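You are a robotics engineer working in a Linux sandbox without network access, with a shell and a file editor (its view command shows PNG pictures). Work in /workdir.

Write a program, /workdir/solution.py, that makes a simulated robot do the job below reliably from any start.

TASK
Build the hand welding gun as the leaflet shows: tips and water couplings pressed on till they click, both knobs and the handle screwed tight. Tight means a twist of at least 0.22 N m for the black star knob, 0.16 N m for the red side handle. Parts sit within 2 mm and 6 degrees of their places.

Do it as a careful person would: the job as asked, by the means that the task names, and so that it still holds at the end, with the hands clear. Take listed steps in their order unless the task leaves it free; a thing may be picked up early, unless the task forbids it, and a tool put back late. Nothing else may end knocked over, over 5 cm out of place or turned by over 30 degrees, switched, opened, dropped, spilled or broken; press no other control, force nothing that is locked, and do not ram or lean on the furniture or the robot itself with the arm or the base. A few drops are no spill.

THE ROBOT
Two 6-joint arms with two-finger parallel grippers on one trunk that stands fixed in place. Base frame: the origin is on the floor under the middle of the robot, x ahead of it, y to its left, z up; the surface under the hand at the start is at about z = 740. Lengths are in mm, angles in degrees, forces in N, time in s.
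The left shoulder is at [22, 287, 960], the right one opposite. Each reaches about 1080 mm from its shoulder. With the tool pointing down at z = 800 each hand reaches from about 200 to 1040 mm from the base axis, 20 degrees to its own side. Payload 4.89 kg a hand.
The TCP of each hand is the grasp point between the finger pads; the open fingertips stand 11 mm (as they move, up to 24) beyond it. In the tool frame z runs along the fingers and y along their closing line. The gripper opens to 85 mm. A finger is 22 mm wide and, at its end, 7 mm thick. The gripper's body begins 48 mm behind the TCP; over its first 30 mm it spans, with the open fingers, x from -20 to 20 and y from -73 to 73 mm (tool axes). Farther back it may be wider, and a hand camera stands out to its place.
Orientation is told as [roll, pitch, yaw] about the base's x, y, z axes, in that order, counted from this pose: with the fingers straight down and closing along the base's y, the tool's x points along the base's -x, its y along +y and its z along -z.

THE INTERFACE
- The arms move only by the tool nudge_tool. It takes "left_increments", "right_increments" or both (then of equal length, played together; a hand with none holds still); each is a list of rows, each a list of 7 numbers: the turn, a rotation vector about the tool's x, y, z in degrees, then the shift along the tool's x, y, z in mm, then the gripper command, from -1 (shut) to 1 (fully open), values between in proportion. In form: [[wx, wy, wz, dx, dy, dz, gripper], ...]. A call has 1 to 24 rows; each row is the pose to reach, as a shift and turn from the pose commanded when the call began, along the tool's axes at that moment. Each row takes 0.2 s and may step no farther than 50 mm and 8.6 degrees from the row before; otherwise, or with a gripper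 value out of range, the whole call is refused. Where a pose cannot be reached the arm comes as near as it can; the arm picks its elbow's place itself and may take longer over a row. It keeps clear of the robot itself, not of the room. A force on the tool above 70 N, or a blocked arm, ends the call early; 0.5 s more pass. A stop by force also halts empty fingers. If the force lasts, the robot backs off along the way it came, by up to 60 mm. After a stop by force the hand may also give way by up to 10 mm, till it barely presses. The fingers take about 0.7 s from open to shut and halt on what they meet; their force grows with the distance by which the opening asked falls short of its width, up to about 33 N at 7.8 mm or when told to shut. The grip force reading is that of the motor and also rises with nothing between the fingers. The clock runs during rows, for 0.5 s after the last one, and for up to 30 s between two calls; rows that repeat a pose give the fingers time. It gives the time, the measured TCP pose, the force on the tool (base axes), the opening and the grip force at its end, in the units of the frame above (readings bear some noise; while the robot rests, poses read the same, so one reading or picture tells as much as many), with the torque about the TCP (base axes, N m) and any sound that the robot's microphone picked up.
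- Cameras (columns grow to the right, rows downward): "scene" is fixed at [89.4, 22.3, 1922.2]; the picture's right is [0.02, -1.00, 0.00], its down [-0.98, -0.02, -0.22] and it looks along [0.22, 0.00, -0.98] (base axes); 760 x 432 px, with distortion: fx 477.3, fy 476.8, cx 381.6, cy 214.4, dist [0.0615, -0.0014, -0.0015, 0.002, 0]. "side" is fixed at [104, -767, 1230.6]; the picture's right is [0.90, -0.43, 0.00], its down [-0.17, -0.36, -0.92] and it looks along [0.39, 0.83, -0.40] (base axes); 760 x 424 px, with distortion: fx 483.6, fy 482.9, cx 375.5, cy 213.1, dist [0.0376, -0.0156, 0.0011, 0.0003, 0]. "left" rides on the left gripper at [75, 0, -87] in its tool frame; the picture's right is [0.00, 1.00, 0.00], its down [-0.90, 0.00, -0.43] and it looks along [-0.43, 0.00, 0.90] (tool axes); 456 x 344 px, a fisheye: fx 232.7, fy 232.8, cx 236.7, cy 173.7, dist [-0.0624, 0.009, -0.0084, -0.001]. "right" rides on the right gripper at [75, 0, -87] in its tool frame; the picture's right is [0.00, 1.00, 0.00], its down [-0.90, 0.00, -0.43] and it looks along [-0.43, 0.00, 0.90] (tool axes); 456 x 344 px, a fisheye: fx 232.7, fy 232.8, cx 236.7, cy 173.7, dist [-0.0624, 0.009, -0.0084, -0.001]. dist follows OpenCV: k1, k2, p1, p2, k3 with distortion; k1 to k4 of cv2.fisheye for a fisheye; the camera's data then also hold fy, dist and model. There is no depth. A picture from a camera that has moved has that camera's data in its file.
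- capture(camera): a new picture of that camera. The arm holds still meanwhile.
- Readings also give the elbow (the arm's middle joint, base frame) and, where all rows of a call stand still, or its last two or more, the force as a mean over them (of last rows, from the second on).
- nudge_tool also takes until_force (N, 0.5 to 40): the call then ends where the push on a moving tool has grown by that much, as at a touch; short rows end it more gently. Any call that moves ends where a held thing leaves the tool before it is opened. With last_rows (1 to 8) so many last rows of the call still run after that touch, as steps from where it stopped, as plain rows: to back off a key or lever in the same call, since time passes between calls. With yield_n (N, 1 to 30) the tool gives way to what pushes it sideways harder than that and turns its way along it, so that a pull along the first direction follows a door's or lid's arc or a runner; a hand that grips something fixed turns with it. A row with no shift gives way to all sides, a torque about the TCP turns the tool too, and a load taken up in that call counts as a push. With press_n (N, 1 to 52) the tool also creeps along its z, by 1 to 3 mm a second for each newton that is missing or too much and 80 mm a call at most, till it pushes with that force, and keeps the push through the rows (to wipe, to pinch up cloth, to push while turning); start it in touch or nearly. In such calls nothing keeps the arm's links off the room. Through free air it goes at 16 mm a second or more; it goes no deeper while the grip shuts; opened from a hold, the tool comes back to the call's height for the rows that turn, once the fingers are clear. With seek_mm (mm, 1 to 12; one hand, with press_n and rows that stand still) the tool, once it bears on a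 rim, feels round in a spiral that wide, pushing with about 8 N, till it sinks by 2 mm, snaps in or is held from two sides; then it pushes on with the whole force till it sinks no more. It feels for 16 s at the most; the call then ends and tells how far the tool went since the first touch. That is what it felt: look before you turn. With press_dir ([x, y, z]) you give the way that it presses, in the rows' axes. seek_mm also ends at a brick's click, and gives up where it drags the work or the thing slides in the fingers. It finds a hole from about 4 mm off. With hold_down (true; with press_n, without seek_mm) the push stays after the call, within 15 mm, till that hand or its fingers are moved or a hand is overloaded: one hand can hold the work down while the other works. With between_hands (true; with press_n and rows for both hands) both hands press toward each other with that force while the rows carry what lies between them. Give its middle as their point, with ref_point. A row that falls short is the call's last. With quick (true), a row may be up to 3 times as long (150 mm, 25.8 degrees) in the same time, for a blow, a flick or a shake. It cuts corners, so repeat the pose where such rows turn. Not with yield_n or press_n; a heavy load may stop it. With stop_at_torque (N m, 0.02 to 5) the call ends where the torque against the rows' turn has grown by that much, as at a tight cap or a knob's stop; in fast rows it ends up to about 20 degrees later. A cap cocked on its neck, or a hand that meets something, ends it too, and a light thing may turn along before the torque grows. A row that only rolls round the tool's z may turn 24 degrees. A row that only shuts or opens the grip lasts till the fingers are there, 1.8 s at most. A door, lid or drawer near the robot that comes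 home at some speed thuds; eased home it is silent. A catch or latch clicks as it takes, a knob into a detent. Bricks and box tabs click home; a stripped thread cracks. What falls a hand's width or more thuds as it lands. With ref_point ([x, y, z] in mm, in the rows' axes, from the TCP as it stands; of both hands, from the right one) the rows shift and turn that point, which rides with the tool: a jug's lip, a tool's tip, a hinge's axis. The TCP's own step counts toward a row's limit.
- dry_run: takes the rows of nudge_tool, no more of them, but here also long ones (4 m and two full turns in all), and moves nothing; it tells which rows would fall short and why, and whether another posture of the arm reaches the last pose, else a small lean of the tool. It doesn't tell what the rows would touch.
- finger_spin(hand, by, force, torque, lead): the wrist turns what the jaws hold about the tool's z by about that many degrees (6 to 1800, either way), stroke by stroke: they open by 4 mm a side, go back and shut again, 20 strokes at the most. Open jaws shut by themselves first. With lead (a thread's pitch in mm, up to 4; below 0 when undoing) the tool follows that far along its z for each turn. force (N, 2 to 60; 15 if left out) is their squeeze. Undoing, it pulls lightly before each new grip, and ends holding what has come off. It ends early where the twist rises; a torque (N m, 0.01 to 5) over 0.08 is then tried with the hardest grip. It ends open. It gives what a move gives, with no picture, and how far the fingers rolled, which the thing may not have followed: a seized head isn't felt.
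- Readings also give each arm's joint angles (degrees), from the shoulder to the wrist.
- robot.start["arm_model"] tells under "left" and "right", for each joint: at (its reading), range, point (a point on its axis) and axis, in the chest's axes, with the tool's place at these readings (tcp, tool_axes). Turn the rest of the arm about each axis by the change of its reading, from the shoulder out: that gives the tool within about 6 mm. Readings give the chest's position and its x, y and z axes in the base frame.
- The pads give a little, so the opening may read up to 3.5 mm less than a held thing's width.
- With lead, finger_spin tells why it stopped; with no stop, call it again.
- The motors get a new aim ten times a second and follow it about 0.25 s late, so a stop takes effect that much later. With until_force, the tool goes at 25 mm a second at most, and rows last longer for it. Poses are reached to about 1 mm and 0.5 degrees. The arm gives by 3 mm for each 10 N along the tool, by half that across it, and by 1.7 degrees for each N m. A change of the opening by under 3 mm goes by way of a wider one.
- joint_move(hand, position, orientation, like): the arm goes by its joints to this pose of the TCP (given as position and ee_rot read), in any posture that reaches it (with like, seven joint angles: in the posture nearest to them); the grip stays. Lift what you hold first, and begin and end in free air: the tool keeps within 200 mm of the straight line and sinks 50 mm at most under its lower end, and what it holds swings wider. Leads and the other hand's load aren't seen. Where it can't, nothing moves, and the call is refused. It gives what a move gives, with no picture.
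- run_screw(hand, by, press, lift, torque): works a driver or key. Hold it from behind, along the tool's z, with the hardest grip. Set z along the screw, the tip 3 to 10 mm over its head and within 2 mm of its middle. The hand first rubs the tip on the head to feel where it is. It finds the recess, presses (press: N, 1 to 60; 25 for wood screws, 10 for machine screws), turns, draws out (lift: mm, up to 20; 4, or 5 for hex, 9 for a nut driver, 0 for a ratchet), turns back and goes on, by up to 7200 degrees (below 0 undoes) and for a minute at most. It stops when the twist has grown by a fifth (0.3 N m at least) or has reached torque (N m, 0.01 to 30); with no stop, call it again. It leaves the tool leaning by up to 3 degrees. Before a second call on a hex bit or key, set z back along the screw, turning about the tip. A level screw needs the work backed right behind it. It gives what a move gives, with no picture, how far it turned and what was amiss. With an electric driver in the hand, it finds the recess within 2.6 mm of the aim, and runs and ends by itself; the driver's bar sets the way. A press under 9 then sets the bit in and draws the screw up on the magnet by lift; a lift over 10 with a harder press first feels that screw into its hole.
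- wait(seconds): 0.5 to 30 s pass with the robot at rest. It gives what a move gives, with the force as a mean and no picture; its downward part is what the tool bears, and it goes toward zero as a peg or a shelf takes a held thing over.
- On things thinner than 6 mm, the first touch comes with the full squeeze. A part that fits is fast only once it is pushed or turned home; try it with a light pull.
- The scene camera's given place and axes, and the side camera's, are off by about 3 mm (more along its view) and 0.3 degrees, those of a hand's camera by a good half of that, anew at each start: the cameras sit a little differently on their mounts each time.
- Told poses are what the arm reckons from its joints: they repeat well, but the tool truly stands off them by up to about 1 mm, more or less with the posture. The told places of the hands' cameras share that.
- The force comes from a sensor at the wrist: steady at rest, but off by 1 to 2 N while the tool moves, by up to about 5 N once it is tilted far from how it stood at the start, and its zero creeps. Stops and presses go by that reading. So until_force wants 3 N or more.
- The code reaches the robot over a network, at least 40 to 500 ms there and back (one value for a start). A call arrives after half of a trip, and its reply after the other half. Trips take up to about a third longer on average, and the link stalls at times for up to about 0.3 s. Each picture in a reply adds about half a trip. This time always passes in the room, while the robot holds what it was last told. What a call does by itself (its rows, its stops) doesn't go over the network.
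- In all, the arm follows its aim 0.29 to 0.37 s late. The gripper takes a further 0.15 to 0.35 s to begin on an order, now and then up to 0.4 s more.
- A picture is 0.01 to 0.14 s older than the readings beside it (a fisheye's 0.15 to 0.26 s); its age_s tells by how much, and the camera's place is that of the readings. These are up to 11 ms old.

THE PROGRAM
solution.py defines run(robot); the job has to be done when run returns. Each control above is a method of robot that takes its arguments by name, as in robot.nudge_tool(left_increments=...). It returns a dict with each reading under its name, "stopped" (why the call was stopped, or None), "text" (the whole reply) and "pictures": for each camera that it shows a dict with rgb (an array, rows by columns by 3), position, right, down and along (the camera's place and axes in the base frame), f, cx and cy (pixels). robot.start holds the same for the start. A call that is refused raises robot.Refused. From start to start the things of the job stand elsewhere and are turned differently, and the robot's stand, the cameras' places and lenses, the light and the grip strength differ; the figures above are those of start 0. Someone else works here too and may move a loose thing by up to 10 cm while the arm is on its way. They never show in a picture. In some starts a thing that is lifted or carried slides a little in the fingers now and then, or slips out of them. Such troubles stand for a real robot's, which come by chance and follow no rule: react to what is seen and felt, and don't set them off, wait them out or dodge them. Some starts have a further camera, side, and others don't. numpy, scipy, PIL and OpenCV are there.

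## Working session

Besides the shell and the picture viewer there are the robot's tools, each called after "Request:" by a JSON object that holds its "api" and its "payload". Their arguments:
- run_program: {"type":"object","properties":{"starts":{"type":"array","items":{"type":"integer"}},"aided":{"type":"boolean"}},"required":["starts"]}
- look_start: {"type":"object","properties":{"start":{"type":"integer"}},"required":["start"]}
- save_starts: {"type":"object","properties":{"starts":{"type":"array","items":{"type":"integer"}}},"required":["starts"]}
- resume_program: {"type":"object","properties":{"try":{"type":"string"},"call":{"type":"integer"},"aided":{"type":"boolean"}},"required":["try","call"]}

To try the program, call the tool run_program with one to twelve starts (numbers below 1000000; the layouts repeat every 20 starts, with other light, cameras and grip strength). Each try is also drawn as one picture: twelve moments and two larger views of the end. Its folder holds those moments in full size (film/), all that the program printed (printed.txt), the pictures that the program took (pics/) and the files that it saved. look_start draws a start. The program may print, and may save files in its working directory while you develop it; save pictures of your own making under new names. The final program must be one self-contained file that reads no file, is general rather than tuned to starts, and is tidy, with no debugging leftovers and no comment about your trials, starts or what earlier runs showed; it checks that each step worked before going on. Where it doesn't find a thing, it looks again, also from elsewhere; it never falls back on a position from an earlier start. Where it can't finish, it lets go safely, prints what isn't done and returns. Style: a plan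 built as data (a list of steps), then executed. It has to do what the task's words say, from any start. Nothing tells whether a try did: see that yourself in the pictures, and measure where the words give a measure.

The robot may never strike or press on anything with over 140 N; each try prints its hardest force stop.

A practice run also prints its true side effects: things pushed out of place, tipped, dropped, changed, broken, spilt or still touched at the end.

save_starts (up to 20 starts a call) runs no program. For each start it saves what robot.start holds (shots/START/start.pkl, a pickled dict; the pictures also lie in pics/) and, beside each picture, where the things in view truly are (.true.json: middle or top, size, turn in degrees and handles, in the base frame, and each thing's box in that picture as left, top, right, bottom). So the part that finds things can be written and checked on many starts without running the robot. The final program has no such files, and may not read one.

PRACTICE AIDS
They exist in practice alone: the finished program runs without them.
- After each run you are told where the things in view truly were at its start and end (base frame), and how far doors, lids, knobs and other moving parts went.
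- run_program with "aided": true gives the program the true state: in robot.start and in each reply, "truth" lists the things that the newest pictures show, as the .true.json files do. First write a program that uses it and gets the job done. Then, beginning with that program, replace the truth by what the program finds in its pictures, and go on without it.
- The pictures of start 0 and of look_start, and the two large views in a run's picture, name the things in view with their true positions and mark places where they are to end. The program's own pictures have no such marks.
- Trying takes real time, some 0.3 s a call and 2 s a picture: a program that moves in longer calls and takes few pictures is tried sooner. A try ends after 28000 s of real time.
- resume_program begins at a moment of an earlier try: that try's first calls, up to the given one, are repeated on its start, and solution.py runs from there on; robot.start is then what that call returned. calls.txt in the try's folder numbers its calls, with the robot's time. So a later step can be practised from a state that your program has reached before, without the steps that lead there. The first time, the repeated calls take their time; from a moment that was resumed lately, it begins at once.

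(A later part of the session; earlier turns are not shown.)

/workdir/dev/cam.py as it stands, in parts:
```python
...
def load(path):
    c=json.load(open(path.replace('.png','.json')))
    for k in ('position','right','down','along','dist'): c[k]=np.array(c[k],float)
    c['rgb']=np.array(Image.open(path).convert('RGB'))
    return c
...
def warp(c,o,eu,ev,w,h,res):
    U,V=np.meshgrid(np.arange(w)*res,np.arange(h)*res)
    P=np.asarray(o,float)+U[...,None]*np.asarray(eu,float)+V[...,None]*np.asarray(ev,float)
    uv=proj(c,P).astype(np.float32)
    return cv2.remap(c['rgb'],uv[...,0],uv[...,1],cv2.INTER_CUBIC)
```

Request:
{"api": "run_program", "payload": {"starts": [0]}}

```text
start 0: the program ran to its end; ended at 388 s after 257 calls; force stops 0; side effects: none; picture: runs/003_start0/film.png
truly, at the start (base frame, mm): flanged bush middle [261.0, 3.0, 750.0], turned -161.0 degrees; short copper arm middle [435.0, 513.0, 748.0], turned -99.0 degrees; long copper arm middle [288.0, 561.0, 760.0], turned -75.0 degrees; air cylinder middle [461.0, 681.0, 759.0], turned -79.0 degrees; clevis pin middle [482.0, 31.0, 758.0], turned -167.0 degrees; clevis pin middle [599.0, 198.0, 758.0], turned -19.0 degrees; copper shunt middle [621.0, 543.0, 747.0], turned -136.0 degrees; steel collar middle [326.0, -276.0, 746.0], turned 78.0 degrees; steel collar middle [453.0, -7.0, 746.0], turned -77.0 degrees; nylon spacer middle [275.0, 330.0, 753.0], turned 104.0 degrees; nylon spacer middle [382.0, -113.0, 753.0], turned -148.0 degrees; nylon spacer middle [324.0, -66.0, 753.0], turned 175.0 degrees; yellow side plate middle [451.0, -250.0, 758.0], turned 17.0 degrees; copper gun tip middle [285.0, 131.0, 756.0], turned -90.0 degrees; copper gun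 tip middle [285.0, 87.0, 756.0], turned -90.0 degrees; black star knob middle [307.0, -220.0, 751.0], turned -140.0 degrees
truly, at the end (base frame, mm): flanged bush middle [261.0, 3.0, 750.0], turned -161.0 degrees; short copper arm middle [492.0, 500.0, 748.0], turned -83.0 degrees; long copper arm middle [288.0, 561.0, 760.0], turned -75.0 degrees; air cylinder middle [461.0, 681.0, 759.0], turned -79.0 degrees; clevis pin middle [482.0, 31.0, 758.0], turned -167.0 degrees; clevis pin middle [599.0, 198.0, 758.0], turned -19.0 degrees; copper shunt middle [621.0, 543.0, 747.0], turned -136.0 degrees; steel collar middle [326.0, -276.0, 746.0], turned 78.0 degrees; steel collar middle [453.0, -7.0, 746.0], turned -77.0 degrees; nylon spacer middle [275.0, 330.0, 753.0], turned 104.0 degrees; nylon spacer middle [382.0, -113.0, 753.0], turned -148.0 degrees; nylon spacer middle [324.0, -66.0, 753.0], turned 175.0 degrees; yellow side plate middle [451.0, -250.0, 758.0], turned 17.0 degrees; copper gun tip middle [285.0, 131.0, 756.0], turned -90.0 degrees; copper gun tip middle [285.0, 87.0, 756.0], turned -90.0 degrees; black star knob middle [307.0, -220.0, 751.0], turned -140.0 degrees
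0.93 0.1 ] [0.1 0.  0.1] F [0.4, -0.9, -0.3] w 85.1 J [25.9, 20.6, 0.0, 112.0, 145.5, 65.4, -61.3]
right t 353.7 to [482.   45.8 809.4] err [-0.7  -0.67 -0.29] [ 0.1   0.09 -0.05] F [-0.1, -1.5, 0.0] w 85.1 J [25.8, 30.5, 0.0, 115.3, 158.6, 65.3, -61.3]
right t 355.6 to [481.3  45.1 900. ] err [0.  0.1 0.7] [-0.1  0.  -0. ] F [-0.1, -0.7, -0.7] w 85.1 J [25.9, 20.3, 0.0, 112.3, 145.4, 65.4, -61.3]
right t 358.9 to [472.9  31.  900. ] err [ 0.54  0.5  -0.4 ] [ 0.07 -0.2  -0.03] F [0.7, -0.1, -1.3] w 85.1 J [46.5, 26.8, 0.0, 119.0, 180.0, 120.7, 36.9]
right t 360.6 to [472.9  31.  816.2] err [-0.76 -0.4  -0.44] [0.  0.3 0. ] F [0.9, 0.3, -0.9] w 85.1 J [46.4, 37.8, 0.0, 119.6, 191.3, 120.3, 37.0]
right t 362.3 to [472.1  30.6 900. ] err [0.2 0.2 0.2] [0. 0. 0.] F [0.7, -0.4, -1.7] w 85.1 J [46.4, 26.4, 0.0, 119.0, 179.3, 120.3, 36.9]
right t 364.6 to [656.3 -80.  900. ] err [-0.52 -0.3   0.5 ] [ 0.   0.2 -0.3] F [0.4, 0.3, -0.2] w 85.1 J [17.8, 33.9, 0.0, 80.4, 109.0, 88.3, 18.0]
right t 366.5 to [656.3 -80.  806.2] err [0.68 0.   0.09] [-0.1  -0.2   0.21] F [0.2, 0.0, -0.1] w 85.1 J [17.9, 40.4, 0.0, 85.2, 120.5, 88.5, 17.6]
right t 368.3 to [657. -80. 900.] err [-0.4 -0.1  0. ] [ 0.  -0.1  0. ] F [0.4, 0.2, -0.3] w 85.1 J [17.9, 33.9, 0.0, 80.7, 109.6, 88.5, 17.6]
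right t 371.6 to [590.  -65.2 900. ] err [0.1  0.43 0.7 ] [ 0.   -0.09 -0.05] F [0.5, -1.0, -0.2] w 85.1 J [11.4, 22.6, 0.0, 106.5, 135.1, 63.2, -77.1]
right t 373.5 to [590.  -65.2 809.4] err [ 0.1  -0.47 -0.89] [-0.1   0.18 -0.01] F [0.2, -1.1, -0.2] w 85.1 J [11.4, 31.9, 0.0, 109.6, 147.3, 63.2, -77.2]
right t 375.4 to [590.1 -65.7 900. ] err [-0.2 -0.2  0.7] [-0.1  -0.09 -0.15] F [0.0, -0.9, -0.3] w 85.1 J [11.4, 22.6, 0.0, 106.4, 134.8, 63.2, -77.1]
right t 378.8 to [580.9 -80.  900. ] err [-0.26  0.5   0.  ] [0.14 0.   0.44] F [1.0, -0.6, -1.2] w 85.1 J [28.0, 26.3, 0.0, 122.1, 189.5, 108.9, 20.6]
right t 380.4 to [580.9 -80.  816.2] err [ 0.34 -0.2  -0.44] [ 0.07 -0.   -0.03] F [0.9, -0.3, -1.6] w 85.1 J [28.1, 38.5, 0.0, 122.2, 201.5, 109.2, 20.9]
right t 382.1 to [581.2 -80.2 900. ] err [-0.3 -0.2 -0.3] [ 0.   0.1 -0. ] F [0.5, -0.8, -1.6] w 85.1 J [28.1, 26.4, 0.0, 122.0, 189.2, 109.2, 20.9]
right t 385.6 to [475.   16.3 900. ] err [0.   0.78 0.2 ] [-0.1  0.   0. ] F [0.8, 0.5, -0.2] w 85.1 J [35.5, 23.6, 0.0, 97.5, 117.9, 94.5, -54.4]
right t 387.3 to [475.   16.3 836.2] err [ 0.5  -0.22 -0.11] [ 0.    0.1  -0.11] F [0.4, 0.4, 0.3] w 85.1 J [35.4, 28.6, 0.0, 101.0, 126.4, 94.4, -54.5]
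```

```bash
cd /workdir; cp runs/003_start0/views.pkl dev/views0.pkl; cat > dev/sheet.py <<'EOF'
import sys; sys.path.insert(0,'/workdir/dev')
from cam import *
from PIL import ImageDraw
def sheet(ims,cols,out,labels=None):
    h=max(i.shape[0] for i in ims); w=max(i.shape[1] for i in ims)
    W=Image.new('RGB',(w*cols,h*((len(ims)+cols-1)//cols)))
    for k,i in enumerate(ims):
        I=Image.fromarray(np.ascontiguousarray(i))
        if labels is not None: ImageDraw.Draw(I).text((3,3),str(labels[k]),fill=(255,255,0))
        W.paste(I,((k%cols)*w,(k//cols)*h))
    W.save(out)
def pin(c,T,w,h,res,up=None):
    """virtual pinhole view centred on T, res mm/px at T"""
    T=np.array(T,float); d=T-c['position']; d/=np.linalg.norm(d)
    if up is None: up=np.array([0,0,1.]) if abs(d[2])<0.93 else np.array([1.,0,0])
    r=np.cross(d,up); r/=np.linalg.norm(r); dn=np.cross(d,r)
    return warp(c,T-r*w/2*res-dn*h/2*res,r,dn,w,h,res)
EOF
python3 -c "
import sys; sys.path.insert(0,'dev')
from sheet import *
V=pickle.load(open('dev/views0.pkl','rb'))
print([(i,v['name']) for i,v in enumerate(V)])
S=[i for i,v in enumerate(V) if v['name'] in('bush','spacer','knob','collar','pin','blue')]
sheet([pin(V[i],V[i]['args'][0],300,300,0.2) for i in S],6,'t.png',S)
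S=[i for i,v in enumerate(V) if v['name'] in('long','short','cyl','shunt','tips','handle','plate','rack')]
sheet([pin(V[i],V[i]['args'][0],480,300,{'long':.55,'short':.55,'cyl':.42,'shunt':.3,'tips':.22,'handle':.36,'plate':.45,'rack':.45}[V[i]['name']],None if V[i]['args'][3] else -V[i]['down']*-1) for i in S],4,'t2.png',S)
"
```

```text
[(0, 'jig'), (1, 'jig'), (2, 'jig'), (3, 'jig'), (4, 'jig'), (5, 'jig'), (6, 'jig'), (7, 'jig'), (8, 'jig'), (9, 'jig'), (10, 'jig'), (11, 'jig'), (12, 'jig'), (13, 'jig'), (14, 'jig'), (15, 'jig'), (16, 'jig'), (17, 'jig'), (18, 'jig'), (19, 'jig'), (20, 'jig'), (21, 'long'), (22, 'long'), (23, 'long'), (24, 'short'), (25, 'short'), (26, 'short'), (27, 'short'), (28, 'cyl'), (29, 'cyl'), (30, 'cyl'), (31, 'cyl'), (32, 'shunt'), (33, 'shunt'), (34, 'shunt'), (35, 'shunt'), (36, 'tips'), (37, 'tips'), (38, 'tips'), (39, 'tips'), (40, 'tips'), (41, 'handle'), (42, 'handle'), (43, 'bush'), (44, 'bush'), (45, 'bush'), (46, 'spacer'), (47, 'spacer'), (48, 'spacer'), (49, 'knob'), (50, 'knob'), (51, 'knob'), (52, 'collar'), (53, 'collar'), (54, 'collar'), (55, 'plate'), (56, 'plate'), (57, 'plate'), (58, 'pin'), (59, 'pin'), (60, 'pin'), (61, 'blue'), (62, 'blue'), (63, 'blue'), (64, 'rack')]
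```

View /workdir/t.png

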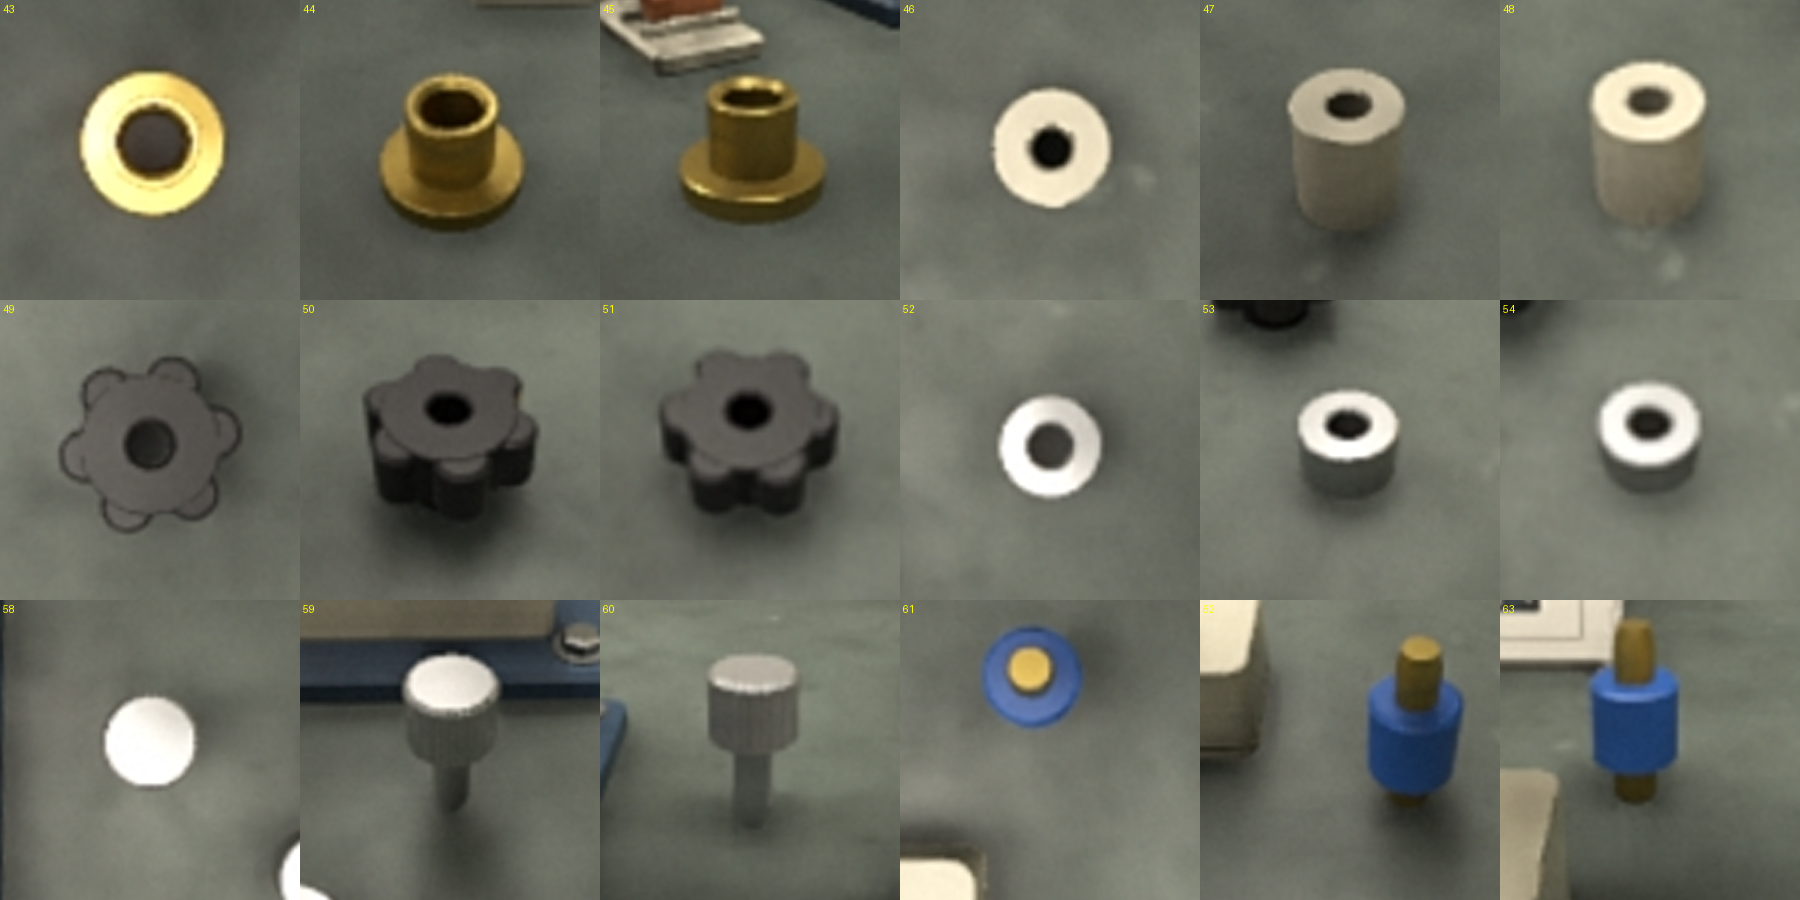

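View /workdir/t2.png

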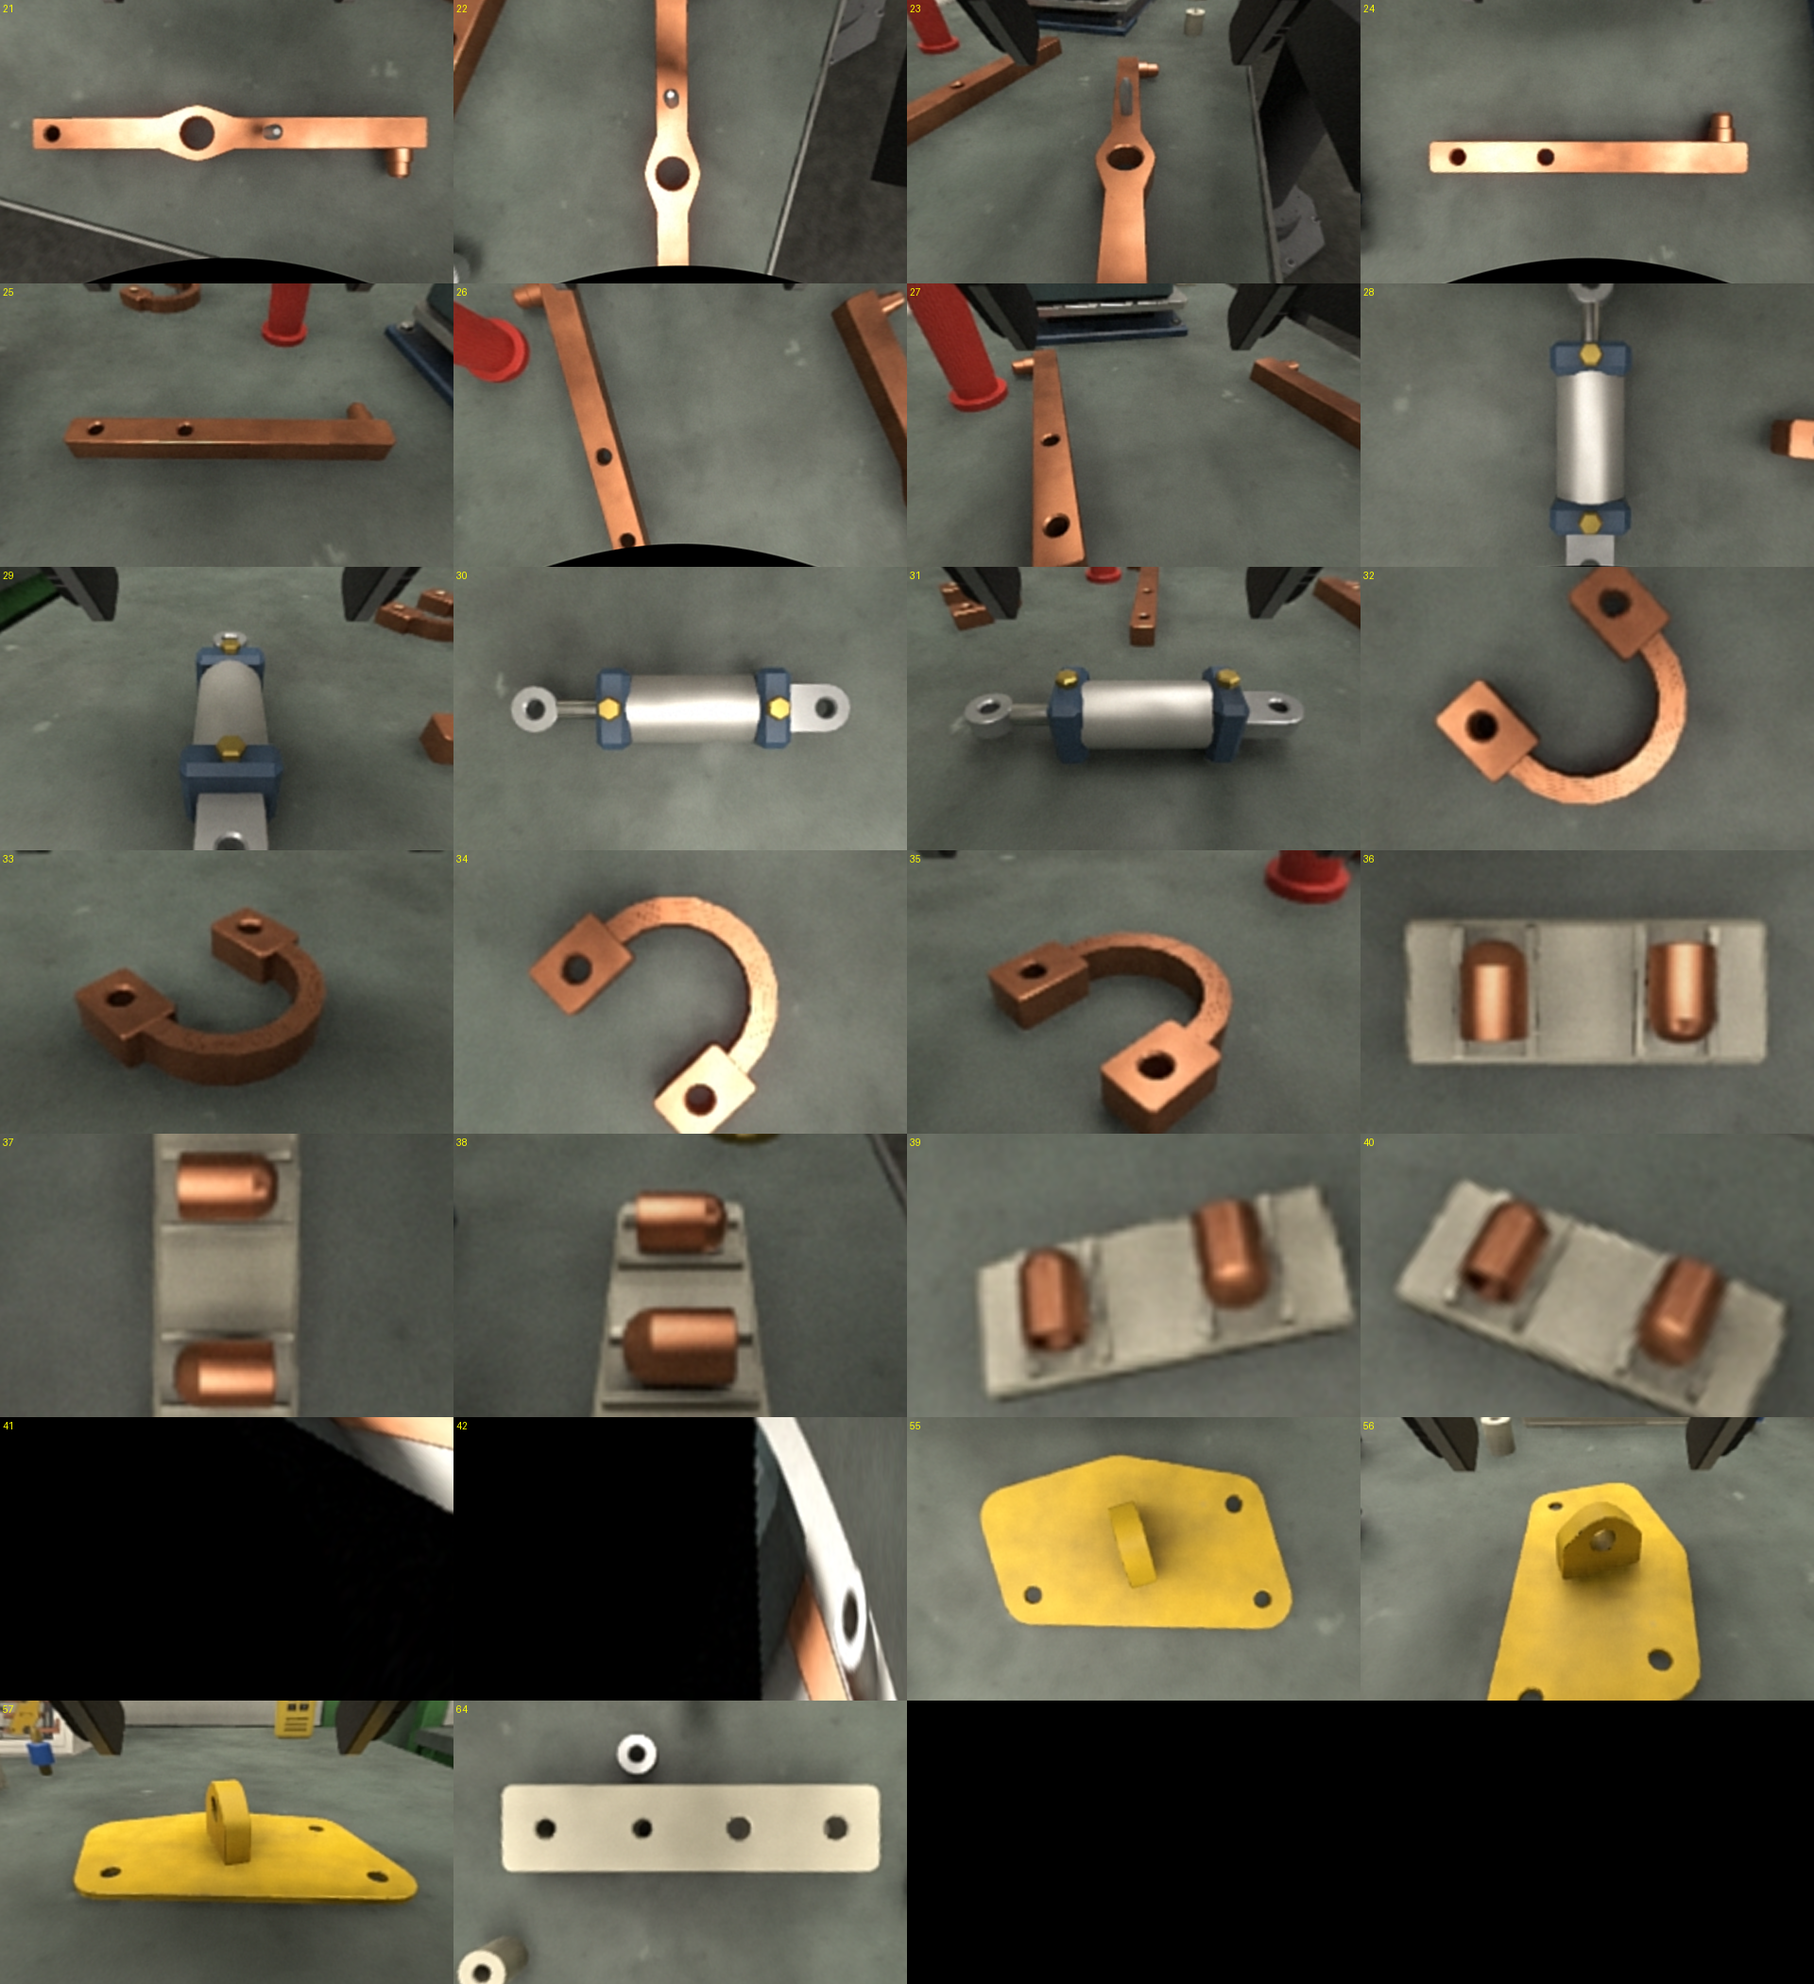

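```bash
cd /workdir; python3 - <<'EOF'
import re
L=open('runs/003_start0/printed.txt').read().split('\n')
for i,l in enumerate(L):
    m=re.search(r'err \[(.*?)\] \[(.*?)\]',l)
    if 'STOP' in l or (m and max(abs(float(x)) for x in (m[1]+' '+m[2]).split())>2.0): print(i,l[:230])
EOF
python3 -c "
import sys; sys.path.insert(0,'dev')
from sheet import *
V=pickle.load(open('dev/views0.pkl','rb'))
S=[18,19,20,12+5,7,11]
sheet([pin(V[i],V[i]['args'][0],640,440,0.3) for i in S],3,'t.png',S)
"; grep -n -i "short\|reach\|clear" runs/003_start0/calls.txt | head -5; sed -n 150,153p runs/003_start0/calls.txt | cut -c1-400
```

```text
50 left t 97.6 to [374.1 330.  900. ] err [ 25.55 -31.9   12.6 ] [ 0.09 10.8  -0.04] F [0.3, 1.0, 0.7] w 85.1 J [-3.4, -18.0, 0.0, 159.2, 174.8, 88.2, -2.9]
51 left t 98.7 to [374.1 330.  899.1] err [ 25.75 -31.9   13.6 ] [ 0.17 10.9   0.03] F [0.4, 0.9, 0.5] w 85.1 J [-3.3, -17.9, 0.0, 159.1, 174.7, 88.3, -2.8]
52 left t 100.2 to [361.7 230.  900. ] err [37.21 67.6  12.7 ] [ 0.17 10.9   0.03] F [1.2, 1.6, 1.2] w 85.1 J [-3.1, -18.0, 0.0, 159.1, 174.6, 88.5, -2.6]
53 left t 101.3 to [361.7 230.  875.7] err [37.31 67.7  37.02] [ 0.17 10.9   0.03] F [0.7, 1.4, 1.2] w 85.1 J [-3.1, -18.0, 0.0, 159.1, 174.6, 88.4, -2.7]
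61 left t 118.0 to [305.2 496.9 806.2] err [-0.06 -0.44  9.59] [-0.27  0.24  0.03] F [0.0, -0.1, 0.9] w 85.1 J [-43.6, -14.9, 0.0, 159.1, 146.5, 94.8, -118.8]
71 left t 137.5 to [427.1 514.2 815.9] err [-3.000e-02 -5.000e-02  3.119e+01] [0.03 0.2  0.3 ] F [0.8, 0.5, 1.1] w 85.1 J [-55.8, -3.5, 0.0, 159.7, 171.5, 61.1, -60.6]
115 left t 232.7 to [285.  175.3 900. ] err [  0.2  -31.42   0.2 ] [6.000e-02 2.765e+01 8.063e+01] F [0.2, -1.8, -0.1] w 85.1 J [13.3, -12.6, 0.0, 139.2, 116.9, 70.0, -175.4]
116 left t 233.8 to [285.  175.3 805.2] err [  0.2  -31.22  93.99] [ 0.58 27.29 80.36] F [-0.2, -1.8, -0.2] w 85.1 J [13.7, -12.2, 0.0, 139.0, 117.0, 70.5, -175.3]
118 left t 236.5 to [285.  107.2 900. ] err [-0.6  34.74  0.4 ] [-29.8   -0.47  85.24] F [-0.3, -1.6, 0.3] w 85.1 J [14.5, -11.9, 0.0, 138.4, 116.7, 70.9, -175.4]
119 left t 237.6 to [285.  107.2 815.8] err [-0.3  32.54 82.73] [-29.24  -0.51  84.25] F [-0.2, -1.6, -0.5] w 85.1 J [15.3, -11.1, 0.0, 137.9, 116.8, 71.4, -175.5]
121 left t 240.3 to [284.3 139.9 900.8] err [-0.8 -0.3 -1. ] [ 18.81  24.06 167.9 ] F [-0.2, -1.3, -0.2] w 85.1 J [15.7, -11.4, 0.0, 137.9, 116.8, 71.8, -175.4]
123 left t 242.5 to [483.8 445.  900. ] err [-200.01 -306.4     0.8 ] [-32.46  27.18 170.1 ] F [-0.2, -1.6, 0.0] w 85.1 J [16.2, -11.1, 0.0, 137.4, 116.5, 72.2, -175.3]
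124 left t 243.6 to [483.8 445.  870.9] err [-200.01 -306.4    29.99] [-32.45  27.32 170.12] F [-0.3, -1.7, 0.1] w 85.1 J [16.1, -11.1, 0.0, 137.4, 116.6, 72.2, -175.3]
125 left t 245.1 to [596.3 445.  900. ] err [-311.82 -306.4     0.8 ] [ 26.37  21.73 165.63] F [-0.2, -1.9, 0.1] w 85.1 J [16.5, -11.0, 0.0, 137.3, 116.8, 72.7, -175.3]
126 left t 246.2 to [596.3 445.  876.2] err [-310.72 -307.1    24.29] [ 26.37  21.73 165.63] F [-0.3, -1.5, 0.4] w 85.1 J [16.6, -10.8, 0.0, 137.1, 116.9, 72.7, -175.2]
127 left t 247.7 to [ 450  550 1050] err [-164.4 -412.  -149.5] [ 18.52  22.43 166.83] F [0.1, -1.6, 0.0] w 85.1 J [16.7, -10.7, 0.0, 137.0, 116.7, 72.8, -175.6]
144 right t 284.7 to [319.4 -73.9 811.2] err [-3.000e-02  4.200e-01  6.186e+01] [-0.3   0.09 -0.17] F [0.3, -1.1, -1.1] w 85.1 J [18.7, 12.3, 0.0, 159.2, 207.8, 62.7, -32.1]
150 right t 297.8 to [ 307.  -209.5  805.6] err [-0.5  -0.43 10.27] [-0.1 -0.   0.1] F [0.0, -1.3, 0.1] w 85.1 J [-8.4, -8.4, 0.0, 159.0, 146.2, 63.0, -99.6]
152 right t 301.1 to [ 302.4 -227.9  900. ] err [2.17 8.52 0.6 ] [-7.92  2.1  14.36] F [-0.1, -1.5, -1.1] w 85.1 J [-21.9, -42.6, 0.0, 158.5, 112.3, 53.7, -97.9]
153 right t 302.2 to [ 302.4 -227.9  808.2] err [ 2.17  8.52 92.26] [-7.89  2.17 14.43] F [-0.1, -1.4, -1.2] w 85.1 J [-21.8, -42.6, 0.0, 158.5, 112.4, 53.7, -97.9]
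160 right t 318.5 to [ 318.8 -288.5  900. ] err [3.42 6.8  0.  ] [-6.44  1.79 11.23] F [0.5, -1.1, -0.1] w 85.1 J [-39.8, -44.1, 0.0, 156.4, 97.5, 54.6, -116.1]
161 right t 319.6 to [ 318.8 -288.5  805.1] err [ 3.42  6.8  94.84] [-6.41  1.86 11.3 ] F [0.6, -1.1, -0.4] w 85.1 J [-39.7, -44.1, 0.0, 156.4, 97.6, 54.7, -116.1]
150 224.0 s nudge_tool
151 225.9 s nudge_tool
152 227.6 s nudge_tool
153 227.8 s capture
```

View /workdir/t.png

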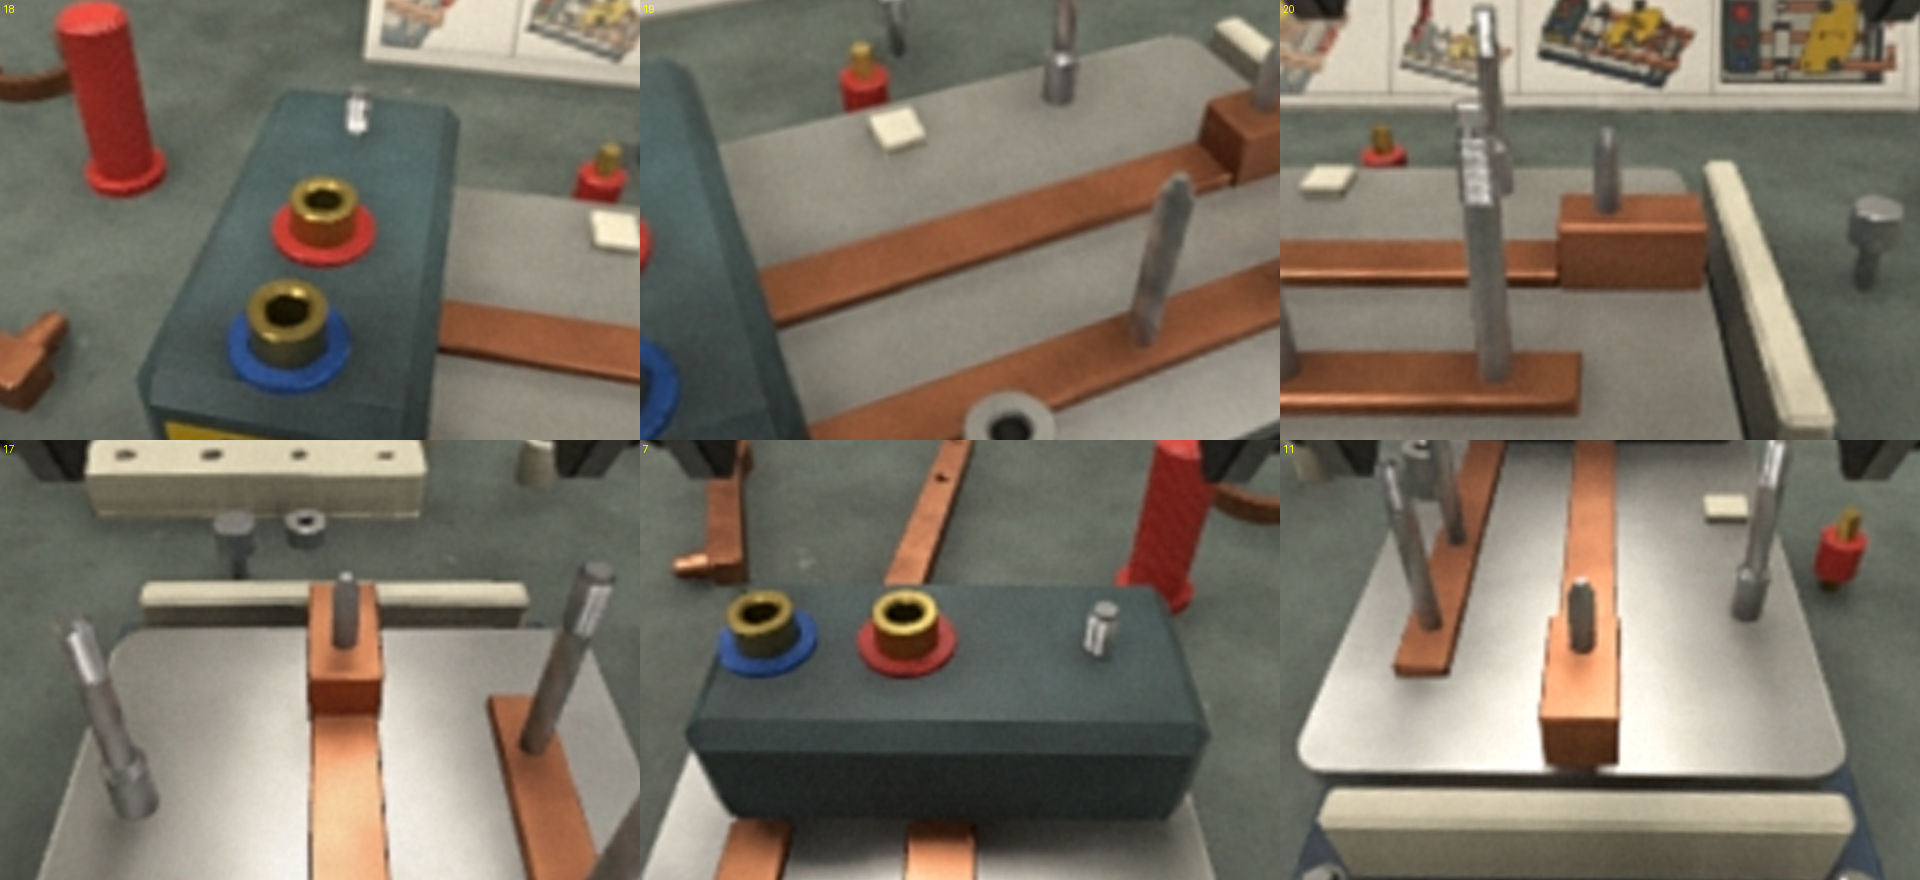

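```bash
cd /workdir; cat >> dev/sheet.py <<'EOF'
def grid(c,o,eu,ev,wmm,hmm,res,step=10,lab=(0,1)):
    o=np.array(o,float);eu=np.array(eu,float);ev=np.array(ev,float)
    im=np.ascontiguousarray(warp(c,o,eu,ev,int(wmm/res),int(hmm/res),res)); I=im.copy()
    for k in np.arange(0,wmm,step):
        cv2.line(I,(int(k/res),0),(int(k/res),im.shape[0]),(0,255,255),1)
    for k in np.arange(0,hmm,step):
        cv2.line(I,(0,int(k/res)),(im.shape[1],int(k/res)),(0,255,255),1)
    I=cv2.addWeighted(I,0.22,im,0.78,0)
    for k in np.arange(0,wmm,step*2): cv2.putText(I,'%d'%round((o+eu*k)[lab[0]]),(int(k/res)+1,10),0,0.35,(255,255,0))
    for k in np.arange(0,hmm,step*2): cv2.putText(I,'%d'%round((o+ev*k)[lab[1]]),(0,int(k/res)+4),0,0.35,(255,255,0))
    return I
EOF
python3 -c "
import sys; sys.path.insert(0,'dev')
from sheet import *
V=pickle.load(open('dev/views0.pkl','rb'))
for i in (0,2,4,6,8,10,12,14,16,20): print(i,V[i]['position'])
sheet([grid(V[i],[550,390,z],[0,-1,0],[-1,0,0],220,220,0.3,10,(1,0)) if i==0 else grid(V[i],[550,270,z],[0,-1,0],[-1,0,0],220,220,0.3,10,(1,0)) for i,z in ((0,830),(4,772))]+[grid(V[20],[x,270,870],[0,-1,0],[0,0,-1],220,130,0.3,10,(1,2)) for x in (390,505)],2,'t.png')
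"
```

```text
0 [446.2 330.2 981. ]
2 [445.7 230.8 976.6]
4 [445.8 130.9 977.3]
6 [445.7 330.4 980.7]
8 [445.4 230.7 977. ]
10 [446.3 130.6 976.7]
12 [446.  329.4 981. ]
14 [445.5 230.1 976.8]
16 [444.9 130.3 976.3]
20 [259.9 129.6 889.6]
```

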